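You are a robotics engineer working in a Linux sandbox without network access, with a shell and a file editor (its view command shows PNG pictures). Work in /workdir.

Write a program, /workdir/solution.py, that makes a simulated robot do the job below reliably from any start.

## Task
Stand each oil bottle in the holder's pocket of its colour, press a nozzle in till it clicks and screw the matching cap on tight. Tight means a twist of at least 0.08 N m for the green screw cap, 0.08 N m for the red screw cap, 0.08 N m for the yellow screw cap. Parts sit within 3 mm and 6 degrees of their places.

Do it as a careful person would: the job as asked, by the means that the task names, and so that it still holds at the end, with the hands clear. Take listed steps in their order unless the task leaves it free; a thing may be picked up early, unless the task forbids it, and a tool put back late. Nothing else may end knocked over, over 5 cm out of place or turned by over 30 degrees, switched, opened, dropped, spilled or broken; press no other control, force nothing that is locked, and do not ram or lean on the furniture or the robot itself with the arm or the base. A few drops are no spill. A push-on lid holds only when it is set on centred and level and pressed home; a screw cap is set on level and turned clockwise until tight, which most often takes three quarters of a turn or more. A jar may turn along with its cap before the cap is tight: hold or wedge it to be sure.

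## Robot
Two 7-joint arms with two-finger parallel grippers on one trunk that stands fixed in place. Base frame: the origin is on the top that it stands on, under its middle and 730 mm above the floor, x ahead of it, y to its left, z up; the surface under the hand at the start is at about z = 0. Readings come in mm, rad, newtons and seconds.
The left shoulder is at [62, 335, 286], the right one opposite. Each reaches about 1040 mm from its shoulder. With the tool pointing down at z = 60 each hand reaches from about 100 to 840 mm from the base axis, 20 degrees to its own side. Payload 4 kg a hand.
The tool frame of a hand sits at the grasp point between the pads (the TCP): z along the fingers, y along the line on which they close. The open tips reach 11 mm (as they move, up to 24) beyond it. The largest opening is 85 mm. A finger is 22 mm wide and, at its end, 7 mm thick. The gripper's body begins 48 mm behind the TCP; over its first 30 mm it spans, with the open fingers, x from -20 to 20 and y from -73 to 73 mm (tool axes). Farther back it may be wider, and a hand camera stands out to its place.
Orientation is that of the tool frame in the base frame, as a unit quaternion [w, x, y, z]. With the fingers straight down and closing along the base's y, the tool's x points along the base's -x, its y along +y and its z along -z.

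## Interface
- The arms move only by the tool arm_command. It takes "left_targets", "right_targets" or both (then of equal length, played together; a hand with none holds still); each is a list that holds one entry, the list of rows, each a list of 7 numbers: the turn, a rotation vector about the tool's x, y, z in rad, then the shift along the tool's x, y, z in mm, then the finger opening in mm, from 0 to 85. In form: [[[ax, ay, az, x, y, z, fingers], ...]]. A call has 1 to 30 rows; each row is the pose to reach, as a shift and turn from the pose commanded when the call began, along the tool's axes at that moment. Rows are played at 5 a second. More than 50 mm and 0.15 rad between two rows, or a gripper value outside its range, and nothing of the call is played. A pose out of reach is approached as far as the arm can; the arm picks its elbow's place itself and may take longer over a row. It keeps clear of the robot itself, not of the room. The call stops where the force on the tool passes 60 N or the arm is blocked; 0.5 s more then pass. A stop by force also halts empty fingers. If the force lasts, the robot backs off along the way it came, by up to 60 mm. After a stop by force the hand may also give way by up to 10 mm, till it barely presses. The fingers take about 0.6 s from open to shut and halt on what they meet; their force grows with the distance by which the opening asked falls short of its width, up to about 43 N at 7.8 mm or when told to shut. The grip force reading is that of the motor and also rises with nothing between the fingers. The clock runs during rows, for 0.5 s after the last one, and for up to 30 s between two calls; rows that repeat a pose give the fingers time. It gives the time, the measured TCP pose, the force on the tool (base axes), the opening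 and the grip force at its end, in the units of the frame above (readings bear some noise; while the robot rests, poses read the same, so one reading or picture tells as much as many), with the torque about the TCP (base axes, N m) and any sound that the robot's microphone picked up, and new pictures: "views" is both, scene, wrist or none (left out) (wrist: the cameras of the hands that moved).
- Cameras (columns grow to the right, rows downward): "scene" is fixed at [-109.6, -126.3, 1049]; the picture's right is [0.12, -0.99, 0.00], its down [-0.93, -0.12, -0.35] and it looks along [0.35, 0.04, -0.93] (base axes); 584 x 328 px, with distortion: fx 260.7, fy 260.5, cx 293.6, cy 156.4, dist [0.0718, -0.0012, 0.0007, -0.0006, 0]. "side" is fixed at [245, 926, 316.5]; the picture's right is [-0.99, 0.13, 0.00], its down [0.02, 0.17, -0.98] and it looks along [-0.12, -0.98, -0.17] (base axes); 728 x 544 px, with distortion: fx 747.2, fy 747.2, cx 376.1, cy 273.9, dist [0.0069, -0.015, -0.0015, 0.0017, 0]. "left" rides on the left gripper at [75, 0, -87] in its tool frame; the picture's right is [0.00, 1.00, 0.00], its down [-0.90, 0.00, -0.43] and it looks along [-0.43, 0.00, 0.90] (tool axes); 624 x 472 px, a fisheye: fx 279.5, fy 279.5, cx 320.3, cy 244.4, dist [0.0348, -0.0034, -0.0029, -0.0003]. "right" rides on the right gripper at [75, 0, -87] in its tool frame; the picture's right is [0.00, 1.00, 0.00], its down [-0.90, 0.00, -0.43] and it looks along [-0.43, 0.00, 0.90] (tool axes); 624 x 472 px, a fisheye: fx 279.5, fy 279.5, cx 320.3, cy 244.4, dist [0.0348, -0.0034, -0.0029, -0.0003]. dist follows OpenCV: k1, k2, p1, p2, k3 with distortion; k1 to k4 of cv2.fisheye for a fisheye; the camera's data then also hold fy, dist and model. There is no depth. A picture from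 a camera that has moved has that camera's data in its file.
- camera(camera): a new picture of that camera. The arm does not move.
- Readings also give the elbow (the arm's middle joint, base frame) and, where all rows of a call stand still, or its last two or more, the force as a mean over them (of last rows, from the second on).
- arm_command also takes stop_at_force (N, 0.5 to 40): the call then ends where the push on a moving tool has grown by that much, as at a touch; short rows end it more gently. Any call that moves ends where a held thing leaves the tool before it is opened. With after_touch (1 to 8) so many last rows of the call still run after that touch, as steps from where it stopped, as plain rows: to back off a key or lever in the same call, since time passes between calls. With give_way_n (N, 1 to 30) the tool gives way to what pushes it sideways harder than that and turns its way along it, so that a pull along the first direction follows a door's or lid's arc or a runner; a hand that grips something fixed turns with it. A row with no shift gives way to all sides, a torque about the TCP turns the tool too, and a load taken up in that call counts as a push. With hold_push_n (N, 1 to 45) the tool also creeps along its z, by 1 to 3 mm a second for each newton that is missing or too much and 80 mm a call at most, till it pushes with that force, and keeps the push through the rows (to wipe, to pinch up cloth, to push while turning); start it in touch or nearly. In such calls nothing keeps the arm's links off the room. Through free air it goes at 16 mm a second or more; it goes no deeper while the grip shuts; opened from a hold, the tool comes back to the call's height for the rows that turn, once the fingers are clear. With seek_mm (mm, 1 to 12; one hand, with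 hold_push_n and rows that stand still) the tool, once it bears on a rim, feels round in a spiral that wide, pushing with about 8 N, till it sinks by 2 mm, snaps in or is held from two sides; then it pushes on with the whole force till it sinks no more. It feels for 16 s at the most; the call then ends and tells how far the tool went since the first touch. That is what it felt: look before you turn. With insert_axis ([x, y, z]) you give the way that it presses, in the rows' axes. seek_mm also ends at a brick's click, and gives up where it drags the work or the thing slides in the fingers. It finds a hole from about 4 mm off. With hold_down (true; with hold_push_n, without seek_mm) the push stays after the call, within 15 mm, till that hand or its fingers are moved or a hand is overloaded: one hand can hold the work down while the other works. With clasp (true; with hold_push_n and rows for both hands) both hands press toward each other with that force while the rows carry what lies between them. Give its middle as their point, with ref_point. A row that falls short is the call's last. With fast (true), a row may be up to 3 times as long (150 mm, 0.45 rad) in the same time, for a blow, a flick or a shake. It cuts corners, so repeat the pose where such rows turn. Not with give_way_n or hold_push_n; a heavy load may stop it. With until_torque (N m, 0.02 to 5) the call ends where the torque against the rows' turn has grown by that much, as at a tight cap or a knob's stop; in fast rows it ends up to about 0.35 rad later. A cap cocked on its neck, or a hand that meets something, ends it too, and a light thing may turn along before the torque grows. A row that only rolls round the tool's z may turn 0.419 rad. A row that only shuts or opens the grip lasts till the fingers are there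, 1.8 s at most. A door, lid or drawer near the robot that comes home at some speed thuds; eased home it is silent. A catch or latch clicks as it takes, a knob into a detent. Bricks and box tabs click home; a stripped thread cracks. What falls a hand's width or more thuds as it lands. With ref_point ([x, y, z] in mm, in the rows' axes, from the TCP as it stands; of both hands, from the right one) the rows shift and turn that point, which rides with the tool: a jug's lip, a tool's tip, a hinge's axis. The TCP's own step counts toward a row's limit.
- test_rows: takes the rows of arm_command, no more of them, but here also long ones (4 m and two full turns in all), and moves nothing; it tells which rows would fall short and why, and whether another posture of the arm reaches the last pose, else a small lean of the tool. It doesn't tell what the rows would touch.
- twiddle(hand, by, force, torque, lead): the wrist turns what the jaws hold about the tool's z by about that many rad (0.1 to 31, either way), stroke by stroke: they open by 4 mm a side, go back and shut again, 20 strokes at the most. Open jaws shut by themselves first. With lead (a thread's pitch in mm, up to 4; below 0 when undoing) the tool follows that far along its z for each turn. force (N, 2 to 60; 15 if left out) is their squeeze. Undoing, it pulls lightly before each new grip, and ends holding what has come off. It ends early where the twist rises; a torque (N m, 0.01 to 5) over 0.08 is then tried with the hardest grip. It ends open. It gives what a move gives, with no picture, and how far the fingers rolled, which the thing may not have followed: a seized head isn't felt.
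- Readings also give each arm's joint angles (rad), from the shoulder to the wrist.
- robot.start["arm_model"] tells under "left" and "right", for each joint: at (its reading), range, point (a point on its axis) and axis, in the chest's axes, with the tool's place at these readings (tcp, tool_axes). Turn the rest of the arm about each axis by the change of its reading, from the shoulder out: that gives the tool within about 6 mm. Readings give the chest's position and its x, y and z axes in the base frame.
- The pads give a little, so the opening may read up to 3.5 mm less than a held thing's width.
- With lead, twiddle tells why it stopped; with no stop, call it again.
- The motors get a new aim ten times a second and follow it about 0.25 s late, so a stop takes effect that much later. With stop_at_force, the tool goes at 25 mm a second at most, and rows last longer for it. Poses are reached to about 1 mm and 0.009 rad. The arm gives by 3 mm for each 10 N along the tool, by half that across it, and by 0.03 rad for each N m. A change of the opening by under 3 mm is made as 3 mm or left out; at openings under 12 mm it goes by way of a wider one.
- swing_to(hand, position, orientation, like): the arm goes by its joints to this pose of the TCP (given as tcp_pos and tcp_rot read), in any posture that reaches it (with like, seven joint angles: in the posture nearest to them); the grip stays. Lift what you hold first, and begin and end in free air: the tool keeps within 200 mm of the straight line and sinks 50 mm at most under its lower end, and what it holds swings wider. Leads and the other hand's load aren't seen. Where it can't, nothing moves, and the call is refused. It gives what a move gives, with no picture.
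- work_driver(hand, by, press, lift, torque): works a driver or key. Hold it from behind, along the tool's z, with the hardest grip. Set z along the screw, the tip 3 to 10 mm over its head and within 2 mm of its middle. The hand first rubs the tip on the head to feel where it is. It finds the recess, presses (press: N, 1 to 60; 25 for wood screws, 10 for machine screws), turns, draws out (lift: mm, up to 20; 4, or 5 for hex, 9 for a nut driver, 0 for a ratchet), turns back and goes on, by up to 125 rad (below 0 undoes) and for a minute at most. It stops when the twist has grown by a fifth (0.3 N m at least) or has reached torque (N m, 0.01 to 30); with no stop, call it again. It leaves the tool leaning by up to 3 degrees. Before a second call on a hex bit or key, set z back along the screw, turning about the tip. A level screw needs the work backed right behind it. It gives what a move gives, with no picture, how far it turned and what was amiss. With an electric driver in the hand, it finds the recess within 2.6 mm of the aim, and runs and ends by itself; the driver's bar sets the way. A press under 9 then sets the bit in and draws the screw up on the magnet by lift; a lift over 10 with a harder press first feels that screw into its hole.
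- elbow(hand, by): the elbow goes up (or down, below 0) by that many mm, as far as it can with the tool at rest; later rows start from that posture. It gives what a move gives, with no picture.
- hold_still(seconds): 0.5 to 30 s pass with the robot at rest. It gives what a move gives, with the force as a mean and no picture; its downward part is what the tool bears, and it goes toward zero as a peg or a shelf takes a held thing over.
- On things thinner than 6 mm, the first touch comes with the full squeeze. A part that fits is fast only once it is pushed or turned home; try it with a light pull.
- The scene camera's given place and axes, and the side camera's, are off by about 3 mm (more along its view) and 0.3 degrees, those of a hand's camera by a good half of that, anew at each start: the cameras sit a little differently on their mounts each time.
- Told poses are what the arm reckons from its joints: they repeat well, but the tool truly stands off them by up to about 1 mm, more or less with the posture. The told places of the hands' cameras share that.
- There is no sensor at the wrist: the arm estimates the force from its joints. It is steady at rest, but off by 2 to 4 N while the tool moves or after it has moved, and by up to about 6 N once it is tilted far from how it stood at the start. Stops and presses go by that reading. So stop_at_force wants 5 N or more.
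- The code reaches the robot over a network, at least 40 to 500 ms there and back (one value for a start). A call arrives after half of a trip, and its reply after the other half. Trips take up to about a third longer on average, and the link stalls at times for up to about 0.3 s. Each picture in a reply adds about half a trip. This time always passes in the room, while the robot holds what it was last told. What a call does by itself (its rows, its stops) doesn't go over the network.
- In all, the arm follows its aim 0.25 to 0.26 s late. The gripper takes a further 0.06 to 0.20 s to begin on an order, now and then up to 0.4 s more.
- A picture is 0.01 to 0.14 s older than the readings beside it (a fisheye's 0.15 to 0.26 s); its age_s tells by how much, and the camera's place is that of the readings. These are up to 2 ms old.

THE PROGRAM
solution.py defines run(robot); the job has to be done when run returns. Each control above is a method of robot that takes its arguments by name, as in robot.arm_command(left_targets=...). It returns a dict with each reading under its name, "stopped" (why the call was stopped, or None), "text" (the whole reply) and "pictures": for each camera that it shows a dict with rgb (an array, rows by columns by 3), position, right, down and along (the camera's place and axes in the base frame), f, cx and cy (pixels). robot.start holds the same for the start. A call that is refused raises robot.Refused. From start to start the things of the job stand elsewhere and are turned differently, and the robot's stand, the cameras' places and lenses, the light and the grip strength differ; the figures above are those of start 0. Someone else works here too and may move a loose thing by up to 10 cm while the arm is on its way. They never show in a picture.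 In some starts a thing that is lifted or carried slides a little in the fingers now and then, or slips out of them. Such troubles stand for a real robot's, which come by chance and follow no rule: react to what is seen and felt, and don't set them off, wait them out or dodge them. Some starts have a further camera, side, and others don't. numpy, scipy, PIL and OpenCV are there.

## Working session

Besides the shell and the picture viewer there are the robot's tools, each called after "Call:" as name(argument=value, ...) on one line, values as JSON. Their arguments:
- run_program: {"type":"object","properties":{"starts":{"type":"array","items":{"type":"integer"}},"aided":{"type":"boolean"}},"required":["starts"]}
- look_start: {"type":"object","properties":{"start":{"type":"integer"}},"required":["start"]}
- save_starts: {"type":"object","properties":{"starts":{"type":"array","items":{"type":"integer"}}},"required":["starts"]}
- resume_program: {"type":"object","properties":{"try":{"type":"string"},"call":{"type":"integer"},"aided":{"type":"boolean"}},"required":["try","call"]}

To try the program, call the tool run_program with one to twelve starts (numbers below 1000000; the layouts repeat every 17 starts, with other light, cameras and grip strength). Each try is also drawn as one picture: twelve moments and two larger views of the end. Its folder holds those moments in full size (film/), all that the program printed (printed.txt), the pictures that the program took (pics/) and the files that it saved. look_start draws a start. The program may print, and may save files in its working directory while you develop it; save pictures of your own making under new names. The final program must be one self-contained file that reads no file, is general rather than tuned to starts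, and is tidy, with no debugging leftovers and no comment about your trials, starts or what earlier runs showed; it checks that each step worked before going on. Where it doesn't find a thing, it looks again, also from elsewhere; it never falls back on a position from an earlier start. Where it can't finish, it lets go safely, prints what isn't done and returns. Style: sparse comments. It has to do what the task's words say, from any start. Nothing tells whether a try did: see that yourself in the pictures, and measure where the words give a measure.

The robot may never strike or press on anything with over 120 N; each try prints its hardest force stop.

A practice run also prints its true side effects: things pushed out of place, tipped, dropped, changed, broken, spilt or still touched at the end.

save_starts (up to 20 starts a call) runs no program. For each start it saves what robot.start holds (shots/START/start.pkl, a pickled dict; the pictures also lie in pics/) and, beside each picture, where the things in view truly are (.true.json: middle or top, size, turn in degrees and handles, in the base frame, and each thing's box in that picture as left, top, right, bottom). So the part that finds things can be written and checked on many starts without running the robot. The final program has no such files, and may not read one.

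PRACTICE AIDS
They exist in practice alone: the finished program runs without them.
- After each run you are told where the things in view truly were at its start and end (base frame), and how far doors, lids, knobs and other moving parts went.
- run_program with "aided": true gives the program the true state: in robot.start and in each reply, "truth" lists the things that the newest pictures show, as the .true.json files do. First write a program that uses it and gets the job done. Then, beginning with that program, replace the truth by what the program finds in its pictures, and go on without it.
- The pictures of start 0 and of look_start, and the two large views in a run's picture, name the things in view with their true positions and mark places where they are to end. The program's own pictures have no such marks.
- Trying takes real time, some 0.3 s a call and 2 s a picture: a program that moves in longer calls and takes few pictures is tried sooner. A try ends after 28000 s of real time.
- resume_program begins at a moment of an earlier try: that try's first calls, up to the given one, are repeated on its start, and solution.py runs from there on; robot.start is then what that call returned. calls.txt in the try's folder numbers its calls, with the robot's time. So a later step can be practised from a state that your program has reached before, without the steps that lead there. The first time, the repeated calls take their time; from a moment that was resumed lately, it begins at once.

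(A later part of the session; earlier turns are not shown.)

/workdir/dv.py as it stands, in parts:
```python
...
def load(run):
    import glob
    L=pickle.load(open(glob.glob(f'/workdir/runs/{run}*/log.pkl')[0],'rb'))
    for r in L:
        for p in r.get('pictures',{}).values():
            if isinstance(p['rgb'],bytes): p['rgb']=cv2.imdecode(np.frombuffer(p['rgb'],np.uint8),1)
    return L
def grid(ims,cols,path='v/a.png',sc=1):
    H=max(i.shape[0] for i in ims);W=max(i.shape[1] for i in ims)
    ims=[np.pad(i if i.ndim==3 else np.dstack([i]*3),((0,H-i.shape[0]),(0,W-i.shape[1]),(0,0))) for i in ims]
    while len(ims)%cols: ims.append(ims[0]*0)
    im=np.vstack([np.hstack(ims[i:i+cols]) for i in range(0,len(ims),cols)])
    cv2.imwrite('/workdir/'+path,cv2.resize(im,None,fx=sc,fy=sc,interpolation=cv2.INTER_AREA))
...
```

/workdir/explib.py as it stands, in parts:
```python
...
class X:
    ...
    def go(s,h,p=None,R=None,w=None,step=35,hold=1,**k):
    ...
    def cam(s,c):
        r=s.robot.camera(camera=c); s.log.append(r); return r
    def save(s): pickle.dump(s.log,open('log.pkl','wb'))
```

```bash
cd /workdir; cat exp1.py dbg_tail.py build.py pv.py vv.py dv.py; ls; ls runs | tail -30
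```

```text
def run(robot):
    import sys,traceback
    job=Job(robot); b,sc,sct,P=job.body,job.scene,job.scout,job.planner
    def say(): print('TEXT',[l for l in b.reading['text'].splitlines() if not l.startswith(('left_','right_','chest','t:','truth'))][:6])
    try:
        sct.survey()
        for t in sc.caps+sc.nozzles: sct.inspect(t)
        print(sct.errors)
        for t in [sc.bottles[0],sc.bottles[1],sc.nozzles[0],sc.nozzles[1],sc.caps[0]]:
            plan=P.home(t) or (t.kind=='nozzle' and P.home(sc.nozzles[2])); t=plan.thing; h=plan.pick.hand; print('=====',t,h)
            held=job.take(plan); sct.picture(h)
            b.play(h,plan.path); sct.picture(h)
            end=plan.goal@inverse(held); print('end',end[:3,3])
            b.go(h,moved(end,-6*Z),step=4,stop_at_force=6); say(); sct.picture(h)
            if t.kind=='nozzle':
                b.play(h,[b.aim[h]]*10,hold_push_n=30,seek_mm=4,insert_axis=(b.aim[h][:3,:3].T@-Z).tolist()); say(); sct.picture(h)
            b.jaws(h,plan.pick.grip.width+12); t.T=plan.goal; t.home=plan.target or True; sc.held=None
            b.go(h,back(b.aim[h],STANDOFF[t.kind])); v=sct.picture(h)
            if t.kind=='bottle':
                f=fit([v],model_of(t.kind,t.colour),t.T,sc.solids(t),shifts=(X,Y)); print('seated',f.score,(f.T-t.T)[:3,3]); t.T=f.T
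            if t.kind=='cap':
                T=b.aim[h]; R=turn(np.cross(T[:3,2],-Z)/max(length(np.cross(T[:3,2],-Z)),1e-9)*np.arccos(-T[2,2]))@T[:3,:3]
                g=pose(t.T[:3,3]+Z*38,R); b.go(h,moved(T,20*Z),back(g,50)); sct.picture(h); b.go(h,g,step=5,stop_at_force=8); sct.picture(h)
                for k in range(2):
                    b.call('twiddle',hand=h,by=12,force=25,torque=0.15,lead=3); say(); b.aim[h]=b.tool(h); b.opening[h]=b.width(h); sct.picture(h)
                b.go(h,back(b.aim[h],50))
        sct.park(); sct.picture('scene')
    except Exception: traceback.print_exc(file=sys.stdout)
    finally:
        dbg_save(dict(robot.start)); print('real',_time.time()-_DBG['t0'])
import pickle as _pickle, time as _time
_DBG = {"log": [], "n": 0, "t0": _time.time()}


def dbg_call(body, name, arguments, r):
    _DBG["n"] += 1
    hand = arguments.get("hand") or next((h for h in HANDS if h + "_targets" in arguments), None)
    opts = {k: v for k, v in arguments.items() if not k.endswith("_targets") and k not in ("hand", "position", "orientation", "like")}
    extra = {k: v for k, v in r.items() if not k.startswith(("left_", "right_", "chest", "stopped")) and k not in ("text", "t", "truth", "pictures") and "joints allow" not in k}
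    if hand and name != 'camera':
        more = ""
        if name == "swing_to":
            more = f" dq {np.abs(body.joints(hand) - arguments['like']).max():.2f}"
        T = body.tool(hand)
        print(f"  .[{_DBG['n']}] t{r['t']} {name} {hand} {opts or ''} p{r[hand + '_tcp_pos']} tilt{np.degrees(np.arccos(np.clip(-T[2, 2], -1, 1))):.0f} F{r[hand + '_force']} w{r[hand + '_gripper_width']}/{r[hand + '_gripper_force']}{more} {(r['stopped'] or '')[:70]} {extra or ''}")
    _DBG["log"].append({k: v for k, v in (body.reading | {"pictures": {}} | r).items() if k != "text" and k != "arm_model"} | {"call": name, "hand": hand})


def dbg(*a):
    print("  #", *a)


def dbg_save(start):
    for r in [start] + _DBG["log"]:
        for p in r.get("pictures", {}).values():
            if "rgb" in p and not isinstance(p["rgb"], bytes):
                p["rgb"] = cv2.imencode(".png", p["rgb"])[1].tobytes()
    _pickle.dump([start] + _DBG["log"], open("log.pkl", "wb"))
import sys,glob,re
final='final' in sys.argv
txt=''.join(open(f).read() for f in sorted(glob.glob('/workdir/src/*.py')))
if final:
    txt=''.join(l for l in txt.splitlines(True) if '#DBG' not in l)
else:
    txt+='\n\n'+open('/workdir/dbg_tail.py').read()
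for a in sys.argv[1:]:
    if a.endswith('.py'): txt+='\n\n'+open(a).read()
open('/workdir/solution.py','w').write(txt.rstrip()+'\n')
compile(txt,'solution.py','exec')
# usage: pv.py run cols scale x0,y0,x1,y1 call...   (shows the picture taken at or after each call number)
import sys,dv,cv2
L=dv.load(sys.argv[1]); cols,sc=int(sys.argv[2]),float(sys.argv[3]); x0,y0,x1,y1=map(int,sys.argv[4].split(',')); ims=[]
for a in sys.argv[5:]:
    k=int(a)
    while not L[k].get('pictures'): k+=1
    im=dv.bgr(next(iter(L[k]['pictures'].values())),g=.8)[y0:y1,x0:x1]; im=cv2.resize(im,None,fx=sc,fy=sc,interpolation=cv2.INTER_CUBIC)
    cv2.putText(im,str(k),(4,16),0,.55,(255,0,255),2); ims.append(im)
dv.grid(ims,cols)
# dev: build Views from logs
import glob,sys,time
exec(''.join(open(f).read() for f in sorted(glob.glob('/workdir/src/*.py'))))
def dbg(*a): print('  #',*a)
def dbg_call(*a): pass
import dv
np.set_printoptions(precision=2,suppress=True,linewidth=200)
CAL={}
class FakeRobot:
    class Refused(Exception): pass
    def __init__(s,start): s.start=start
def views_of(L,skip_start=True):
    b=Body(FakeRobot(L[0])); out=[]
    for r in L[1 if skip_start else 0:]:
        b.reading={**b.reading,**r}
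        for name,p in r.get('pictures',{}).items():
            scr=list(MAST[:3])
            for h in HANDS:
                A=b.arms[h]; ls=A.link_solids(b.joints(h),b.width(h))
                scr+=A.column+(ls if h!=name else ls[:2]+finger_solids(b.tool(h),min(b.width(h),85)))
            v=View(p,b.tool(name) if name in HANDS else None,scr); v.name=name; v.width=b.width(name) if name in HANDS else 0; v.truth=r.get('truth'); out.append(v)
    for n in set(v.name for v in out):
        vs=[v for v in out if v.name==n]; t=table_tint(vs[:5])
        for v in vs: v.gauge(t,[])
        if n in HANDS:
            e=camera_error([v for v in vs if v.width>84][:5]); CAL[n]=e
            for v in vs: v.eye=v.told+v.tool[:3,:3]@e
    return out
def show(v,items,sc=3,pad=25,solids=(),box=None,g=1):
    im=v.rgb[...,::-1]
    if g!=1: im=(255*(im/255.)**g).astype(np.uint8)
    C=[c for m,T in items for c in contour(v,m,T,solids)[0]]
    P=np.vstack([v.project(c[0]) for c in C]+[np.zeros((0,2))])
    if box is None:
        if not len(P): return np.zeros((10,10,3),np.uint8)
        x0,y0=np.maximum(P.min(0)-pad,0).astype(int); x1,y1=(P.max(0)+pad).astype(int)
    else: x0,y0,x1,y1=box
    im=cv2.resize(im[y0:y1,x0:x1],None,fx=sc,fy=sc,interpolation=cv2.INTER_CUBIC)
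    for p in P: cv2.circle(im,tuple(np.round(((p-(x0,y0)+.5)*sc-.5)*16).astype(int)),12,(255,0,255),-1,cv2.LINE_AA,4)
    return im
def truthT(kind,c,yaw):
    return standing(c,yaw*DEG)
import numpy as np,cv2,pickle,json
from scipy.spatial.transform import Rotation as Rot
def q2R(q): return Rot.from_quat([q[1],q[2],q[3],q[0]]).as_matrix()
def proj(c,P):
    P=np.asarray(P,float); M=np.array([c['right'],c['down'],c['along']]); X=(P-np.array(c['position']))@M.T
    d=c['dist']
    if c['model']=='fisheye':
        r=np.hypot(X[...,0],X[...,1])+1e-9; t=np.arctan2(r,X[...,2]); t2=t*t
        s=t*(1+t2*(d[0]+t2*(d[1]+t2*(d[2]+t2*d[3]))))/r; u,v=X[...,0]*s,X[...,1]*s
    else:
        x,y=X[...,0]/X[...,2],X[...,1]/X[...,2]; r=x*x+y*y; k=1+r*(d[0]+r*(d[1]+r*d[4]))
        u=x*k+2*d[2]*x*y+d[3]*(r+2*x*x); v=y*k+d[2]*(r+2*y*y)+2*d[3]*x*y
    return np.stack([c['cx']+c['f']*u,c['cy']+c['fy']*v],-1)
def ray(c,uv):
    uv=np.asarray(uv,float).reshape(-1,1,2); K=np.array([[c['f'],0,c['cx']],[0,c['fy'],c['cy']],[0,0,1]])
    n=(cv2.fisheye.undistortPoints(uv,K,np.array(c['dist'])) if c['model']=='fisheye' else cv2.undistortPoints(uv,K,np.array(c['dist']))).reshape(-1,2)
    d=np.c_[n,np.ones(len(n))]@np.array([c['right'],c['down'],c['along']]); return d/np.linalg.norm(d,axis=1)[:,None]
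def hit(c,uv,z=0):
    d=ray(c,uv); o=np.array(c['position']); return o+d*((z-o[2])/d[:,2])[:,None]
def line(im,c,a,b,col,sc=1,n=12):
    p=(proj(c,np.linspace(a,b,n))+.5)*sc-.5
    cv2.polylines(im,[np.round(p*16).astype(np.int32)],False,col,1,cv2.LINE_AA,4)
def box(im,c,cen,half,R=np.eye(3),col=(0,255,255),sc=1):
    import itertools
    V=np.array(list(itertools.product((-1,1),repeat=3)))
    for i in range(8):
        for j in range(i):
            if np.abs(V[i]-V[j]).sum()==2: line(im,c,cen+R@(V[i]*half),cen+R@(V[j]*half),col,sc)
def bgr(c,sc=1,g=1):
    im=c['rgb'][...,::-1].copy()
    if g!=1: im=(255*(im/255.)**g).astype(np.uint8)
    return cv2.resize(im,None,fx=sc,fy=sc,interpolation=cv2.INTER_CUBIC)
def load(run):
    import glob
    L=pickle.load(open(glob.glob(f'/workdir/runs/{run}*/log.pkl')[0],'rb'))
    for r in L:
        for p in r.get('pictures',{}).values():
            if isinstance(p['rgb'],bytes): p['rgb']=cv2.imdecode(np.frombuffer(p['rgb'],np.uint8),1)
    return L
def grid(ims,cols,path='v/a.png',sc=1):
    H=max(i.shape[0] for i in ims);W=max(i.shape[1] for i in ims)
    ims=[np.pad(i if i.ndim==3 else np.dstack([i]*3),((0,H-i.shape[0]),(0,W-i.shape[1]),(0,0))) for i in ims]
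    while len(ims)%cols: ims.append(ims[0]*0)
    im=np.vstack([np.hstack(ims[i:i+cols]) for i in range(0,len(ims),cols)])
    cv2.imwrite('/workdir/'+path,cv2.resize(im,None,fx=sc,fy=sc,interpolation=cv2.INTER_AREA))
NAMES={'amla oil bottle':('bottle','green'),'hibiscus oil bottle':('bottle','red'),'sesame oil bottle':('bottle','yellow'),'green screw cap':('cap','green'),'red screw cap':('cap','red'),'yellow screw cap':('cap','yellow'),'white nozzle':('nozzle','white'),'leaflet':('leaflet','white'),'nozzle stand':('stand','wood'),'spare carton':('carton','wood')}
def layout(s):
    import glob
    th={}
    for f in glob.glob(f'/workdir/shots/{s%17}/pics/*.true.json'):
        for t in json.load(open(f))['things']: th[(t['name'],tuple(t['centre']))]=t
    out=[(*NAMES[t['name']],np.array(t['centre']),t['yaw']) for t in th.values()]
    _,_,c,y=next(o for o in out if o[0]=='stand'); R=Rot.from_euler('z',y,degrees=True).as_matrix()
    out.append(('holder','white',c*[1,1,0]+R@[-265,-45,20.5],y))
    if not any(o[0]=='carton' for o in out): out.append(('carton','wood',c*[1,1,0]+R@[315,45,100],y+7))
    return out
SURVEYS=[17,18,19,20,22,24,25,28,29,30,31]
build.py
dbg_tail.py
dv.py
exp1.py
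exp_survey.py
explib.py
mont.py
pics
pv.py
runs
shots
solution.py
src
start0
t_b.py
t_cal.py
t_cal2.py
t_cal3.py
t_dim.py
t_find.py
t_fix.py
t_plan.py
v
vv.py
002_start7
003_start7
004_start0
005_start3
006_start17
006_start18
006_start19
007_start17
007_start18
007_start19
007_start20
007_start22
007_start24
007_start25
007_start28
007_start29
007_start30
007_start31
008_start6
```

```bash
cd /workdir; ls runs/008_start6 runs/008_start6/film; sed -n '60,260p' runs/008_start6/printed.txt | cut -c1-230 | grep -v "swing_to\|hold_still"
```

```text
runs/008_start6:
calls.txt
film
film.png
log.pkl
pics
printed.txt
solution.py

runs/008_start6/film:
00_0s.png
01_21s.png
02_59s.png
03_78s.png
04_107s.png
05_126s.png
06_166s.png
07_197s.png
08_250s.png
09_310s.png
10_430s.png
11_504s.png
  .[75] t175.3 arm_command left {'stop_at_force': 8} p[355.8, 427.0, 88.8] tilt10 F[-0.7, 1.8, -3.8] w46.4/0.1  
  .[78] t178.1 arm_command left  p[355.9, 426.9, 89.1] tilt10 F[-0.4, 1.7, -3.8] w28.1/48.5  
  # width 28.1 28.0
  .[81] t181.1 arm_command left  p[367.1, 420.4, 158.3] tilt10 F[0.7, 4.1, -3.7] w28.1/49.3  
  .[84] t186.5 arm_command left  p[259.0, 126.9, 138.0] tilt10 F[-0.2, 1.3, -4.9] w28.1/48.6  
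end [259.16727214 126.57160848  95.33457438]
  .[87] t190.8 arm_command left {'stop_at_force': 6} p[259.5, 126.9, 97.0] tilt10 F[0.1, 0.9, -3.1] w28.1/48.6 stopped in row 13 (left hand): the force on the tool changed by as muc 
TEXT ["left joints allow a turn about the tool's z of: [6.283, -1.745]", "stopped in row 13 (left hand): the force on the tool changed by as much as was asked; the commanded pose now lies on the row's line, as far along as the too
  .[90] t193.5 arm_command left  p[259.5, 126.8, 97.0] tilt10 F[0.0, 0.6, -3.5] w39.9/0.0  
  .[91] t194.8 arm_command left  p[259.0, 114.5, 166.0] tilt10 F[-1.1, 0.8, -3.2] w39.9/0.1  
seated 0.7814619829021233 [ 2.18890755e-01 -5.24933292e-01  2.66453526e-14]
===== white nozzle left
  .[94] t197.5 arm_command left  p[259.2, 114.4, 204.1] tilt10 F[-1.6, 1.7, -4.3] w39.9/0.1  
  .[99] t211.2 arm_command left  p[266.5, -98.5, 79.0] tilt20 F[1.5, 4.3, -3.8] w24.7/0.1  
  # doubt white nozzle 0.35 1.0 0.9
  # found white nozzle [-33.9 -44.5   9. ] [0.41 0.91 0.  ] 0.45 0.8
  # close white nozzle 0.47 1.0 [0.  0.3 0. ] [0.5 0.5 0. ]
  .[102] t215.2 arm_command left  p[266.7, -98.4, 79.4] tilt20 F[-0.5, 3.4, -2.2] w24.7/0.1  
  .[103] t217.9 arm_command left {'stop_at_force': 8} p[256.9, -82.3, 27.9] tilt20 F[0.2, 2.5, -3.9] w24.7/0.1  
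  .[106] t220.8 arm_command left  p[257.0, -82.4, 28.2] tilt20 F[0.1, 2.5, -3.6] w17.9/48.8  
  # width 17.9 18.0
  .[109] t223.6 arm_command left  p[266.3, -98.6, 79.5] tilt20 F[-0.2, 0.3, -4.4] w17.9/49.2  
  .[112] t229.1 arm_command left  p[264.4, 234.9, 156.1] tilt70 F[2.4, 2.4, -0.7] w17.9/48.3  
end [264.17409155 235.42445686 141.137789  ]
  .[115] t231.8 arm_command left {'stop_at_force': 6} p[264.2, 234.4, 148.5] tilt70 F[3.3, 2.1, -4.0] w17.9/48.9 stopped in row 4 (left hand): the force on the tool changed by as much 
TEXT ["left joints allow a turn about the tool's z of: [2.269, -6.283]", "stopped in row 4 (left hand): the force on the tool changed by as much as was asked; the commanded pose now lies on the row's line, as far along as the tool
  .[118] t250.2 arm_command left {'hold_push_n': 30, 'seek_mm': 4, 'insert_axis': [-0.9416018604185941, -0.00225050636393187, 0.3367207621714886]} p[264.9, 235.5, 145.4] tilt71 F[3.0, 1.9, 7.5] w17.9/48.7  {'the left tool went sin
TEXT ["left joints allow a turn about the tool's z of: [2.269, -6.283]", 'the left tool went since the first touch: [1.3, 0.7, -3.2]']
  .[121] t253.3 arm_command left  p[264.7, 235.5, 145.3] tilt71 F[2.4, 3.4, -2.1] w30.4/0.0  
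  .[122] t254.2 arm_command left  p[280.7, 286.0, 160.7] tilt70 F[1.8, 3.3, -1.7] w30.4/0.1  
===== white nozzle left
  .[125] t256.8 arm_command left  p[280.8, 285.3, 205.9] tilt70 F[3.3, 1.8, -1.4] w30.4/0.0  
  .[133] t273.3 arm_command left  p[38.7, -123.0, 74.6] tilt30 F[-1.1, 0.4, -2.8] w36.5/0.1  
  # close white nozzle 0.89 1.0 [0.4 0.  0. ] [ 1.4 -0.2  0. ]
  .[136] t275.6 arm_command left  p[40.0, -123.8, 75.2] tilt30 F[-1.7, -0.4, -2.9] w36.5/0.1  
  .[137] t278.4 arm_command left {'stop_at_force': 8} p[63.1, -108.7, 27.0] tilt30 F[-2.3, 2.1, -2.8] w36.5/0.1  
  .[140] t281.2 arm_command left  p[62.9, -109.0, 27.4] tilt30 F[-2.3, 2.2, -2.8] w17.9/49.1  
  # width 17.9 18.0
  .[143] t284.0 arm_command left  p[37.7, -122.7, 75.7] tilt30 F[-0.4, 1.2, -2.1] w17.9/48.7  
  .[146] t289.1 arm_command left  p[274.9, 139.5, 159.4] tilt60 F[1.0, 3.5, -2.9] w17.9/48.8  
end [275.54120993 139.54805248 144.16177838]
  .[149] t291.8 arm_command left {'stop_at_force': 6} p[274.7, 139.9, 151.2] tilt60 F[2.7, 2.7, -3.1] w17.9/49.2 stopped in row 4 (left hand): the force on the tool changed by as much 
TEXT ["left joints allow a turn about the tool's z of: [2.269, -6.283]", "stopped in row 4 (left hand): the force on the tool changed by as much as was asked; the commanded pose now lies on the row's line, as far along as the tool
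  .[152] t310.2 arm_command left {'hold_push_n': 30, 'seek_mm': 4, 'insert_axis': [-0.8670001110591945, 0.0011586175431504697, 0.4983065974164228]} p[275.5, 139.1, 148.5] tilt60 F[2.1, 3.4, 4.7] w17.9/48.9  {'the left tool went si
TEXT ["left joints allow a turn about the tool's z of: [2.269, -6.283]", 'the left tool went since the first touch: [-0.1, -0.5, -1.9]']
  .[155] t313.3 arm_command left  p[275.6, 139.1, 148.4] tilt60 F[1.4, 4.9, -3.6] w30.4/0.0  
  .[156] t314.2 arm_command left  p[316.2, 164.8, 173.2] tilt60 F[2.6, 2.1, -2.3] w30.4/0.0  
===== green cap right
  .[159] t316.8 arm_command left  p[315.7, 164.7, 197.9] tilt60 F[2.5, 3.7, -2.1] w30.4/0.0  
  .[168] t340.7 arm_command right  p[110.1, 120.9, 79.8] tilt20 F[1.8, 2.0, -2.4] w46.0/0.0  
  # close green cap 0.9 1.0 [ 0.  -0.2  0. ] [ 0.4 -0.5  0. ]
  .[171] t343.1 arm_command right  p[110.1, 121.0, 80.2] tilt20 F[2.0, 2.0, -2.5] w46.0/0.0  
  .[172] t345.9 arm_command right {'stop_at_force': 8} p[128.1, 125.7, 28.4] tilt20 F[1.3, 0.6, 1.4] w46.0/0.2  
  .[175] t348.7 arm_command right  p[128.2, 125.7, 28.6] tilt20 F[1.2, 0.6, 1.5] w28.1/48.6  
  # width 28.1 28.0
  .[178] t351.5 arm_command right  p[110.0, 121.3, 79.8] tilt20 F[0.3, -2.2, -2.8] w28.1/49.0  
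  .[181] t358.7 arm_command right  p[238.7, 189.7, 186.1] tilt69 F[1.7, -0.3, -0.2] w28.1/49.4  
  .[182] t360.1 arm_command right  p[245.3, 213.4, 176.4] tilt70 F[-0.2, 2.3, -0.8] w28.1/48.4  
end [245.48945497 213.62920542 138.471843  ]
  .[185] t362.5 arm_command right {'stop_at_force': 6} p[245.9, 213.7, 176.0] tilt70 F[1.6, 0.8, -2.1] w28.1/48.5 stopped in row 3 (right hand): the force on the tool changed by as muc 
TEXT ["right joints allow a turn about the tool's z of: [3.491, -2.443]", "stopped in row 3 (right hand): the force on the tool changed by as much as was asked; the commanded pose now lies on the row's line, as far along as the to
  .[188] t365.3 arm_command right  p[245.7, 213.7, 176.1] tilt70 F[1.6, 0.8, -2.0] w40.3/0.1  
  .[189] t366.3 arm_command right  p[195.1, 200.5, 195.3] tilt70 F[1.2, 2.2, -0.4] w40.3/0.1  {'heard': 'thud'}
  .[192] t370.5 arm_command right  p[258.7, 217.0, 199.6] tilt0 F[0.5, -0.9, -0.7] w40.3/0.0  
  .[195] t374.7 arm_command right {'stop_at_force': 8} p[258.7, 217.1, 148.6] tilt0 F[-0.1, -0.8, -0.3] w40.3/0.0  
  .[198] t430.0 twiddle right {'by': 12, 'force': 25, 'torque': 0.15, 'lead': 3} p[260.1, 214.6, 149.8] tilt0 F[3.3, -1.5, -0.9] w25.8/0.1  {'fingers rolled': 12.008, 'strokes': 5}
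TEXT ['fingers rolled: 12.008', 'strokes: 5']
  .[201] t484.0 twiddle right {'by': 12, 'force': 25, 'torque': 0.15, 'lead': 3} p[260.4, 214.8, 150.8] tilt0 F[-0.4, 0.6, -2.4] w25.8/0.1  {'fingers rolled': 12.008, 'strokes': 5}
TEXT ['fingers rolled: 12.008', 'strokes: 5']
  .[204] t486.3 arm_command right  p[259.9, 214.6, 201.3] tilt0 F[1.8, -0.9, -2.4] w25.8/0.1  
real 753.507034778595
```

```bash
cd /workdir; awk 'NR>108 && NR<135' runs/008_start6/calls.txt | cut -c1-200; echo; awk 'NR>185' runs/008_start6/calls.txt | cut -c1-160; cat explib.py | head -60
```

```text
109 219.0 s hold_still
110 219.1 s camera
111 220.8 s arm_command
112 221.8 s hold_still
113 221.9 s camera
114 223.6 s arm_command
115 224.7 s hold_still
116 224.8 s camera
117 229.1 s arm_command
118 230.2 s hold_still
119 230.3 s camera
120 231.8 s arm_command
121 232.8 s hold_still
122 232.9 s camera
123 250.2 s arm_command
124 251.3 s hold_still
125 251.4 s camera
126 253.3 s arm_command
127 254.2 s arm_command
128 255.3 s hold_still
129 255.4 s camera
130 255.9 s test_rows
131 256.8 s arm_command
132 258.4 s swing_to
133 261.1 s swing_to
134 263.5 s swing_to

186 349.9 s camera
187 351.5 s arm_command
188 352.6 s hold_still
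189 352.7 s camera
190 358.7 s arm_command
191 360.1 s arm_command
192 361.2 s hold_still
193 361.3 s camera
194 362.5 s arm_command
195 363.6 s hold_still
196 363.7 s camera
197 365.3 s arm_command
198 366.3 s arm_command
199 367.4 s hold_still
200 367.5 s camera
201 370.5 s arm_command
202 371.6 s hold_still
203 371.7 s camera
204 374.7 s arm_command
205 375.8 s hold_still
206 375.9 s camera
207 430.0 s twiddle
208 431.1 s hold_still
209 431.1 s camera
210 484.0 s twiddle
211 485.1 s hold_still
212 485.2 s camera
213 486.3 s arm_command
214 491.7 s swing_to
215 497.1 s swing_to
216 502.6 s swing_to
217 503.6 s hold_still
218 503.7 s camera
import numpy as np, pickle
from scipy.spatial.transform import Rotation as Rot

def q2R(q): return Rot.from_quat([q[1],q[2],q[3],q[0]]).as_matrix()
def R2q(R):
    q=Rot.from_matrix(R).as_quat(); return [float(q[3]),float(q[0]),float(q[1]),float(q[2])]
def down(yaw,tilt=0):
    return Rot.from_euler('z',yaw,degrees=True).as_matrix()@np.diag([-1.,1,-1])@Rot.from_euler('y',tilt,degrees=True).as_matrix()
class X:
    def __init__(s,robot):
        s.robot=robot; s.r=robot.start; s.log=[robot.start]; s.cmd={}; s.w={h:s.r[h+'_gripper_width'] for h in ('left','right')}
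        for h in s.w: s.sync(h); s.w[h]=min(85,s.w[h])
    def sync(s,h): s.cmd[h]=(np.array(s.r[h+'_tcp_pos']),q2R(s.r[h+'_tcp_rot']))
    def rows(s,h,p,R,w,step=35):
        p0,R0=s.cmd[h]
        d=R0.T@(np.array(p)-p0); a=Rot.from_matrix(R0.T@R).as_rotvec()
        n=int(max(np.linalg.norm(d)/step,np.linalg.norm(a)/0.12))+1
        return [[float(x) for x in (*(a*k/n),*(d*k/n),w)] for k in range(1,n+1)]
    def rep(s,h,tag,r):
        s.r=r; s.log.append(r)
        extra={k:v for k,v in r.items() if not k.startswith(('left_','right_','chest')) and k not in('text','t','truth','pictures','stopped') and 'joints allow' not in k}
        R=q2R(r[h+'_tcp_rot'])
        print(len(s.log)-1,tag,'->',r[h+'_tcp_pos'],'dR',np.round(Rot.from_matrix(R@s.cmd[h][1].T).as_rotvec(degrees=True),1),'F',r.get(h+'_mean force',r[h+'_force']),'T',r[h+'_torque'],'w',r[h+'_gripper_width'],r[h+'_gripper_force'],'q',r[h+'_joint angles'],r['stopped'],r['t'],extra or '')
    def go(s,h,p=None,R=None,w=None,step=35,hold=1,**k):
        if p is None: p=s.cmd[h][0]
        if R is None: R=s.cmd[h][1]
        if w is not None: s.w[h]=w
        rw=s.rows(h,p,R,s.w[h],step); rw+=[rw[-1]]*hold
        r=s.robot.arm_command(**{h+'_targets':[rw[:30]]},**k)
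        s.cmd[h]=(np.array(p,float),R)
        s.rep(h,f'go {h} {np.round(p,1)} { {a:b for a,b in k.items() if a!="views"} or ""}',r)
        if r['stopped'] or 'hold_push_n' in k: s.sync(h)
        return r
    def swing(s,h,p,R,like=None):
        k={} if like is None else {'like':[float(x) for x in like]}
        try: r=s.robot.swing_to(hand=h,position=[float(x) for x in p],orientation=R2q(R),**k)
        except s.robot.Refused as e:
            print('refused',e); return None
        s.cmd[h]=(np.array(p,float),R); s.rep(h,f'swing {p}',r); return r
    def cam(s,c):
        r=s.robot.camera(camera=c); s.log.append(r); return r
    def save(s): pickle.dump(s.log,open('log.pkl','wb'))
```

View /workdir/runs/008_start6/film.png

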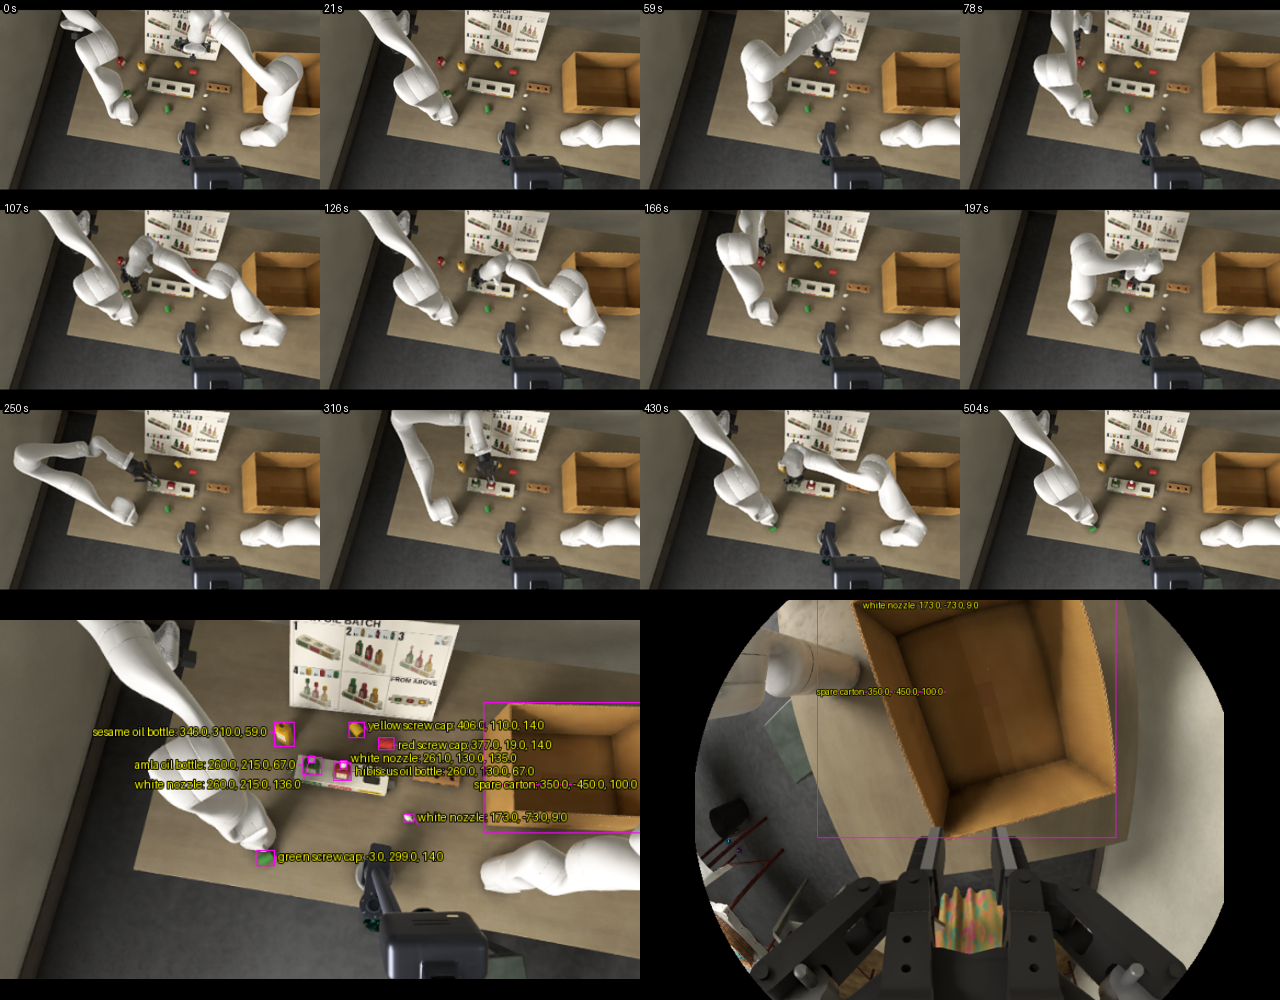

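```bash
cd /workdir; cat > exp2.py <<'E'
def run(robot):
    print([k for k in robot.start])
    x=X(robot); h='left'
    p=x.cmd[h][0].copy(); R=x.cmd[h][1].copy()
    for k in range(1,12):
        r=x.go(h,p-[0,0,1.5*k],R,w=0,hold=3)
        if r[h+'_force'][2]>45 or r.get('heard'): break
    x.cam(h)
    r=x.go(h,x.cmd[h][0]-[0,0,2],R,w=0,hold=3)
    x.go(h,np.array(r[h+'_tcp_pos']),R,w=0,hold=3)
    x.go(h,w=30,hold=3); x.cam(h)
    x.go(h,x.cmd[h][0]-55*R[:,2],hold=3); x.cam(h)
    x.save()
E
cat explib.py exp2.py > solution.py
```

```text
(no output)
```

Call:
resume_program(try="008_start6", call=120, aided=true)

```text
start 6: the program ran to its end; ended at 253 s after 18 calls; force stops 0; side effects: none; picture: runs/009_start6/film.png
truly, at the start (base frame, mm): amla oil bottle middle [174.0, 358.0, 59.0], turned -47.0 degrees; hibiscus oil bottle middle [352.0, 428.0, 59.0], turned -27.0 degrees; sesame oil bottle middle [346.0, 310.0, 59.0], turned 70.0 degrees; white nozzle middle [173.0, -73.0, 9.0], turned 151.0 degrees; green screw cap middle [137.0, 129.0, 14.0], turned -162.0 degrees; white nozzle middle [75.0, -101.0, 9.0], turned -57.0 degrees; red screw cap middle [377.0, 19.0, 14.0], turned 91.0 degrees; white nozzle middle [251.0, -72.0, 9.0], turned 121.0 degrees; yellow screw cap middle [406.0, 110.0, 14.0], turned -133.0 degrees; leaflet middle [555.0, 110.0, 133.0], turned -87.0 degrees; nozzle stand middle [305.0, -135.0, 7.0], turned -90.0 degrees
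truly, at the end (base frame, mm): amla oil bottle middle [260.0, 215.0, 67.0], turned -90.0 degrees; hibiscus oil bottle middle [259.0, 131.0, 67.0], turned -90.0 degrees; sesame oil bottle middle [346.0, 310.0, 59.0], turned 70.0 degrees; white nozzle middle [173.0, -73.0, 9.0], turned 151.0 degrees; green screw cap middle [137.0, 129.0, 14.0], turned -162.0 degrees; white nozzle middle [75.0, -101.0, 9.0], turned -57.0 degrees; red screw cap middle [377.0, 19.0, 14.0], turned 91.0 degrees; white nozzle middle [260.0, 215.0, 133.0], turned 75.0 degrees; yellow screw cap middle [406.0, 110.0, 14.0], turned -133.0 degrees; leaflet middle [555.0, 110.0, 133.0], turned -87.0 degrees; spare carton middle [350.0, -450.0, 100.0], turned -83.0 degrees; nozzle stand middle [305.0, -135.0, 7.0], turned -90.0 degrees
] T [-0.44, 0.08, 0.08] w 17.9 48.5 q [-1.267, 1.23, -1.025, 2.203, -0.026, 0.909, 2.122] None 235.9 
4 go left [264.4 234.6 142.6]  -> [263.7, 234.5, 147.5] dR [-0.4 -0.2 -0.1] F [4.52, 0.71, 9.58] T [-0.57, 0.18, -0.04] w 17.9 48.3 q [-1.265, 1.234, -1.023, 2.203, -0.024, 0.909, 2.124] None 237.3 
5 go left [264.4 234.6 141.1]  -> [263.9, 234.5, 146.5] dR [-0.6 -0.1 -0. ] F [4.57, 0.09, 11.74] T [-0.81, 0.26, 0.0] w 17.9 48.8 q [-1.265, 1.239, -1.021, 2.201, -0.023, 0.909, 2.126] None 238.7 
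6 go left [264.4 234.6 139.6]  -> [264.0, 234.4, 146.2] dR [-0.8 -0.2 -0.1] F [5.28, 1.19, 13.09] T [-0.89, 0.26, -0.04] w 17.9 48.7 q [-1.265, 1.241, -1.019, 2.201, -0.023, 0.908, 2.128] None 240.1 
7 go left [264.4 234.6 138.1]  -> [264.0, 234.2, 144.6] dR [-0.7 -0.2 -0.1] F [5.57, -1.11, 13.46] T [-0.64, 0.32, -0.21] w 17.9 48.8 q [-1.264, 1.243, -1.018, 2.199, -0.021, 0.906, 2.128] None 241.5 
8 go left [264.4 234.6 136.6]  -> [263.9, 234.4, 143.7] dR [-0.8 -0.1 -0. ] F [7.67, -0.47, 18.38] T [-0.49, 0.42, -0.28] w 17.9 48.6 q [-1.264, 1.248, -1.014, 2.197, -0.019, 0.906, 2.129] None 242.9 
9 go left [264.4 234.6 135.1]  -> [263.8, 234.5, 143.6] dR [-1.  -0.1 -0.1] F [9.57, -0.29, 21.93] T [-0.55, 0.4, -0.29] w 17.9 48.6 q [-1.265, 1.251, -1.014, 2.199, -0.019, 0.906, 2.131] None 244.3 
10 go left [264.4 234.6 133.6]  -> [263.9, 234.5, 143.4] dR [-1.4 -0.  -0. ] F [8.06, 0.68, 28.01] T [-0.52, 0.4, -0.2] w 17.9 48.6 q [-1.265, 1.257, -1.012, 2.196, -0.019, 0.911, 2.133] None 245.6 
11 go left [264.4 234.6 132.1]  -> [263.9, 234.6, 143.3] dR [-1.4 -0.  -0. ] F [8.54, 0.83, 31.01] T [-0.58, 0.41, -0.22] w 17.9 48.5 q [-1.265, 1.258, -1.011, 2.194, -0.019, 0.913, 2.133] None 247.0 
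13 go left [264.4 234.6 130.1]  -> [263.8, 234.7, 143.2] dR [-1.7  0.1 -0.1] F [9.52, 1.36, 36.54] T [-0.66, 0.44, -0.19] w 17.9 48.9 q [-1.265, 1.264, -1.009, 2.192, -0.017, 0.915, 2.136] None 248.6 
14 go left [263.8 234.7 143.2]  -> [263.4, 235.1, 144.3] dR [ 0.1 -0.4 -0.1] F [4.19, -0.83, 0.64] T [-0.25, 0.32, -0.22] w 17.9 48.2 q [-1.265, 1.232, -1.019, 2.204, -0.017, 0.901, 2.122] None 249.9 
15 go left [263.8 234.7 143.2]  -> [263.5, 235.3, 144.1] dR [ 0.1 -0.4 -0.1] F [4.04, 0.29, -1.53] T [-0.3, 0.28, -0.36] w 30.4 0.1 q [-1.265, 1.232, -1.019, 2.204, -0.016, 0.901, 2.122] None 251.5 
17 go left [277.4 284.7 161.7]  -> [276.7, 285.4, 162.4] dR [ 0.1 -0.4 -0.1] F [3.63, 2.22, -1.68] T [-0.4, 0.34, -0.31] w 30.4 0.1 q [-1.342, 1.189, -1.04, 2.077, -0.016, 1.112, 2.124] None 253.3
```

```bash
cd /workdir; head -c 1500 runs/009_start6/printed.txt; ls runs/009_start6/pics; python3 - <<'E'
import pickle,cv2,dv,numpy as np
L=pickle.load(open('runs/009_start6/log.pkl','rb'))
ims=[]
for r in L[1:]:
    for p in r.get('pictures',{}).values():
        im=dv.bgr(p,g=.7)[180:380,220:420]; ims.append(cv2.resize(im,None,fx=2.5,fy=2.5,interpolation=cv2.INTER_CUBIC))
dv.grid(ims,3)
print(L[-1].get('truth'))
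E
```

```text
['stopped', 'text', 't', 'left_tcp_pos', 'left_tcp_rot', 'left_force', 'left_torque', 'left_gripper_width', 'left_gripper_force', 'left_joint angles', 'left_elbow', 'right_tcp_pos', 'right_tcp_rot', 'right_force', 'right_torque', 'right_gripper_width', 'right_gripper_force', 'right_joint angles', 'right_elbow', "left joints allow a turn about the tool's z of", 'chest position', 'chest axes', 'stopped in row 4 (left hand)', 'truth', 'pictures', 'arm_model']
1 go left [264.4 234.6 147.1]  -> [263.9, 235.5, 148.8] dR [-0.2 -0.  -0.1] F [4.08, 1.82, 1.34] T [-0.5, 0.21, -0.08] w 17.9 48.8 q [-1.267, 1.225, -1.025, 2.201, -0.028, 0.913, 2.121] None 233.2 
2 go left [264.4 234.6 145.6]  -> [263.7, 235.0, 148.7] dR [-0.3  0.  -0.2] F [3.83, 2.71, 4.39] T [-0.46, 0.13, 0.1] w 17.9 48.4 q [-1.267, 1.227, -1.025, 2.203, -0.028, 0.911, 2.121] None 234.6 
3 go left [264.4 234.6 144.1]  -> [263.6, 234.8, 148.3] dR [-0.4 -0.2 -0.2] F [3.84, 2.1, 10.39] T [-0.44, 0.08, 0.08] w 17.9 48.5 q [-1.267, 1.23, -1.025, 2.203, -0.026, 0.909, 2.122] None 235.9 
4 go left [264.4 234.6 142.6]  -> [263.7, 234.5, 147.5] dR [-0.4 -0.2 -0.1] F [4.52, 0.71, 9.58] T [-0.57, 0.18, -0.04] w 17.9 48.3 q [-1.265, 1.234, -1.023, 2.203, -0.024, 0.909, 2.124] None 237.3 
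5 go left [264.4 234.6 141.1]  -> [263.9, 234.5, 146.5] dR [-0.6 -0.1 -0. ] F [4.57, 0.09, 11.74] T [-0.81, 0.26, 0.0] w 17.9 48.8 q [-1.265, 1.239, -1.021, 2.201, -0.023, 0.909, 2.126] None 238.7 
6 go left [264.4 234.6 139.6]  -> [264.0, 234.4, 1160_left.json
160_left.png
164_left.json
164_left.png
166_left.json
166_left.png
[{'name': 'amla oil bottle', 'centre': [260.0, 215.0, 67.0], 'size': [46.0, 28.0, 118.0], 'yaw': -90.0, 'tilt': 0, 'foot_top_z': [8.0, 126.0]}, {'name': 'hibiscus oil bottle', 'centre': [259.0, 131.0, 67.0], 'size': [46.0, 28.0, 118.0], 'yaw': -90.0, 'tilt': 0, 'foot_top_z': [8.0, 126.0]}, {'name': 'sesame oil bottle', 'centre': [346.0, 310.0, 59.0], 'size': [46.0, 28.0, 118.0], 'yaw': 70.0, 'tilt': 0, 'foot_top_z': [0.0, 118.0]}, {'name': 'white nozzle', 'centre': [173.0, -73.0, 9.0], 'size': [18.0, 18.0, 27.0], 'yaw': 151.0, 'tilt': 90, 'foot_top_z': [-3.0, 21.0]}, {'name': 'green screw cap', 'centre': [137.0, 129.0, 14.0], 'size': [28.0, 28.0, 39.0], 'yaw': -162.0, 'tilt': 90, 'foot_top_z': [0.0, 28.0]}, {'name': 'white nozzle', 'centre': [75.0, -101.0, 9.0], 'size': [18.0, 18.0, 27.0], 'yaw': -57.0, 'tilt': 90, 'foot_top_z': [0.0, 18.0]}, {'name': 'red screw cap', 'centre': [377.0, 19.0, 14.0], 'size': [28.0, 28.0, 39.0], 'yaw': 91.0, 'tilt': 90, 'foot_top_z': [0.0, 28.0]}, {'name': 'white nozzle', 'centre': [260.0, 215.0, 133.0], 'size': [18.0, 18.0, 27.0], 'yaw': 75.0, 'tilt': 1, 'foot_top_z': [119.0, 147.0]}, {'name': 'yellow screw cap', 'centre': [406.0, 110.0, 14.0], 'size': [28.0, 28.0, 39.0], 'yaw': -133.0, 'tilt': 90, 'foot_top_z': [0.0, 28.0]}, {'name': 'leaflet', 'centre': [555.0, 110.0, 133.0], 'size': [420.0, 193.0, 265.0], 'yaw': -87.0, 'tilt': 0, 'foot_top_z': [0.0, 265.0]}, {'name': 'spare carton', 'centre': [350.0, -450.0, 100.0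], 'size': [360.0, 280.0, 200.0], 'yaw': -83.0, 'tilt': 0, 'foot_top_z': [0.0, 200.0]}, {'name': 'nozzle stand', 'centre': [305.0, -135.0, 7.0], 'size': [130.0, 40.0, 14.0], 'yaw': -90.0, 'tilt': 0, 'foot_top_z': [0.0, 14.0]}]
```

View /workdir/v/a.png

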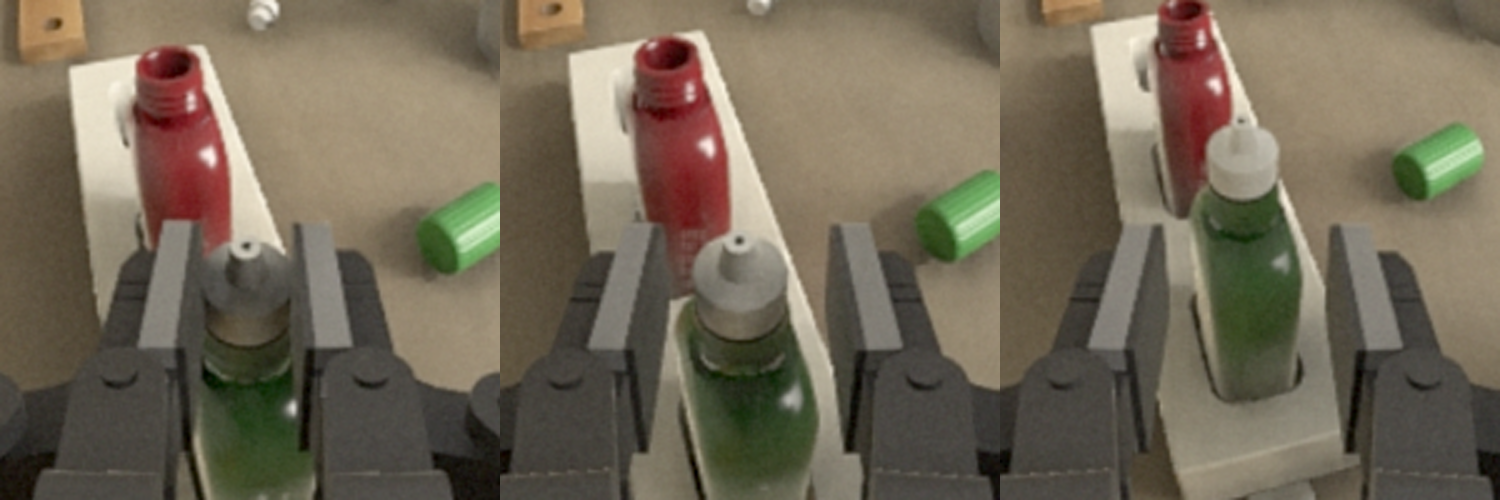

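```bash
cd /workdir; cat > exp2.py <<'E'
def run(robot):
    x=X(robot); h='left'
    p=x.cmd[h][0].copy(); R=x.cmd[h][1].copy()
    z=R[:,2]; ax=np.cross(z,[0,0,-1]); R2=Rot.from_rotvec(ax/np.linalg.norm(ax)*np.arccos(-z[2])).as_matrix()@R
    x.go(h,p+[0,0,50],R)
    x.go(h,[260,215,205],R2,w=0,hold=4); x.cam(h)
    x.go(h,[260,215,174],R2,w=0,hold=2); x.cam(h)
    for k in range(1,16):
        r=x.go(h,[260,215,173-1.5*k],R2,w=0,hold=3)
        if r[h+'_force'][2]>50 or r.get('heard'): break
    x.cam(h)
    x.go(h,[260,215,205],R2,hold=3); x.cam(h)
    print([t for t in x.log[-1]['truth'] if 'nozzle' in t['name']])
    x.save()
E
cat explib.py exp2.py > solution.py; tail -3 runs/009_start6/calls.txt
```

```text
136 251.6 s camera
137 253.3 s arm_command
138 253.3 s camera
```

Call:
resume_program(try="009_start6", call=137, aided=true)

```text
start 6: the program ran to its end; ended at 268 s after 13 calls; force stops 0; side effects: none; picture: runs/010_start6/film.png
truly, at the start (base frame, mm): amla oil bottle middle [174.0, 358.0, 59.0], turned -47.0 degrees; hibiscus oil bottle middle [352.0, 428.0, 59.0], turned -27.0 degrees; sesame oil bottle middle [346.0, 310.0, 59.0], turned 70.0 degrees; white nozzle middle [173.0, -73.0, 9.0], turned 151.0 degrees; green screw cap middle [137.0, 129.0, 14.0], turned -162.0 degrees; white nozzle middle [75.0, -101.0, 9.0], turned -57.0 degrees; red screw cap middle [377.0, 19.0, 14.0], turned 91.0 degrees; white nozzle middle [251.0, -72.0, 9.0], turned 121.0 degrees; yellow screw cap middle [406.0, 110.0, 14.0], turned -133.0 degrees; leaflet middle [555.0, 110.0, 133.0], turned -87.0 degrees; nozzle stand middle [305.0, -135.0, 7.0], turned -90.0 degrees
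truly, at the end (base frame, mm): amla oil bottle middle [260.0, 215.0, 67.0], turned -90.0 degrees; hibiscus oil bottle middle [259.0, 131.0, 67.0], turned -90.0 degrees; sesame oil bottle middle [346.0, 310.0, 59.0], turned 70.0 degrees; white nozzle middle [173.0, -73.0, 9.0], turned 151.0 degrees; green screw cap middle [137.0, 129.0, 14.0], turned -162.0 degrees; white nozzle middle [75.0, -101.0, 9.0], turned -57.0 degrees; red screw cap middle [377.0, 19.0, 14.0], turned 91.0 degrees; white nozzle middle [260.0, 215.0, 133.0], turned 75.0 degrees; yellow screw cap middle [406.0, 110.0, 14.0], turned -133.0 degrees; leaflet middle [555.0, 110.0, 133.0], turned -87.0 degrees; spare carton middle [350.0, -450.0, 100.0], turned -83.0 degrees; nozzle stand middle [305.0, -135.0, 7.0], turned -90.0 degrees
1 go left [276.9 285.3 212.5]  -> [277.2, 285.2, 212.4] dR [0. 0. 0.] F [2.7, 3.8, -2.0] T [-0.5, 0.09, -0.02] w 30.4 0.0 q [-1.382, 1.089, -1.134, 2.073, -0.098, 1.19, 2.084] None 254.4 
2 go left [260 215 205]  -> [261.3, 214.7, 205.3] dR [0.3 0.  0.1] F [-0.3, 2.15, -2.55] T [-0.24, -0.09, -0.04] w 0.0 35.3 q [-1.518, 0.033, -1.995, 2.241, 0.042, 0.916, 1.337] None 258.1 
4 go left [260 215 174]  -> [260.3, 215.3, 173.8] dR [ 0.3  0.  -0. ] F [0.1, 1.06, -2.91] T [-0.21, 0.08, 0.11] w 0.0 35.1 q [-1.658, -0.087, -2.033, 2.313, -0.105, 0.796, 1.536] None 259.4 
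6 go left [260.  215.  171.5]  -> [260.6, 215.2, 171.8] dR [ 0.3  0.  -0. ] F [-0.5, 1.62, -3.1] T [-0.2, 0.06, -0.09] w 0.0 35.3 q [-1.663, -0.096, -2.033, 2.318, -0.117, 0.787, 1.552] None 260.9 
7 go left [260. 215. 170.]  -> [260.7, 215.0, 170.3] dR [0.3 0.  0.1] F [-1.01, 1.41, -2.62] T [-0.08, -0.02, -0.04] w 0.0 35.2 q [-1.67, -0.103, -2.033, 2.32, -0.127, 0.782, 1.562] None 262.3 
8 go left [260.  215.  168.5]  -> [261.2, 214.7, 170.1] dR [0.3 0.  0. ] F [-1.86, 1.96, 4.08] T [0.0, -0.04, -0.08] w 0.0 38.6 q [-1.672, -0.106, -2.033, 2.318, -0.131, 0.782, 1.569] None 263.7 
9 go left [260. 215. 167.]  -> [261.0, 214.5, 170.0] dR [0.1 0.1 0. ] F [-1.76, 1.05, 7.76] T [0.16, 0.01, -0.09] w 0.0 38.6 q [-1.672, -0.106, -2.033, 2.32, -0.133, 0.782, 1.569] None 265.1 
10 go left [260.  215.  165.5]  -> [261.8, 215.3, 169.6] dR [ 0.1 -0.1  0. ] F [-2.33, -0.1, 10.43] T [0.09, -0.21, -0.17] w 0.0 39.1 q [-1.676, -0.108, -2.032, 2.32, -0.136, 0.778, 1.578] None 266.5 {'heard': 'snap'}
12 go left [260 215 205]  -> [260.4, 214.7, 204.9] dR [0.3 0.  0.1] F [0.44, 1.29, -3.52] T [-0.23, 0.04, 0.07] w 0.0 35.6 q [-1.548, 0.035, -2.025, 2.244, 0.042, 0.915, 1.335] None 268.2 
[{'name': 'white nozzle', 'centre': [173.0, -73.0, 9.0], 'size': [18.0, 18.0, 27.0], 'yaw': 151.0, 'tilt': 90, 'foot_top_z': [-3.0, 21.0]}, {'name': 'white nozzle', 'centre': [75.0, -101.0, 9.0], 'size': [18.0, 18.0, 27.0], 'yaw': -57.0, 'tilt': 90, 'foot_top_z': [0.0, 18.0]}, {'name': 'white nozzle', 'centre': [260.0, 215.0, 133.0], 'size': [18.0, 18.0, 27.0], 'yaw': 75.0, 'tilt': 3, 'foot_top_z': [119.0, 147.0]}, {'name': 'nozzle stand', 'centre': [305.0, -135.0, 7.0], 'size': [130.0, 40.0, 14.0], 'yaw': -90.0, 'tilt': 0, 'foot_top_z': [0.0, 14.0]}]
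```

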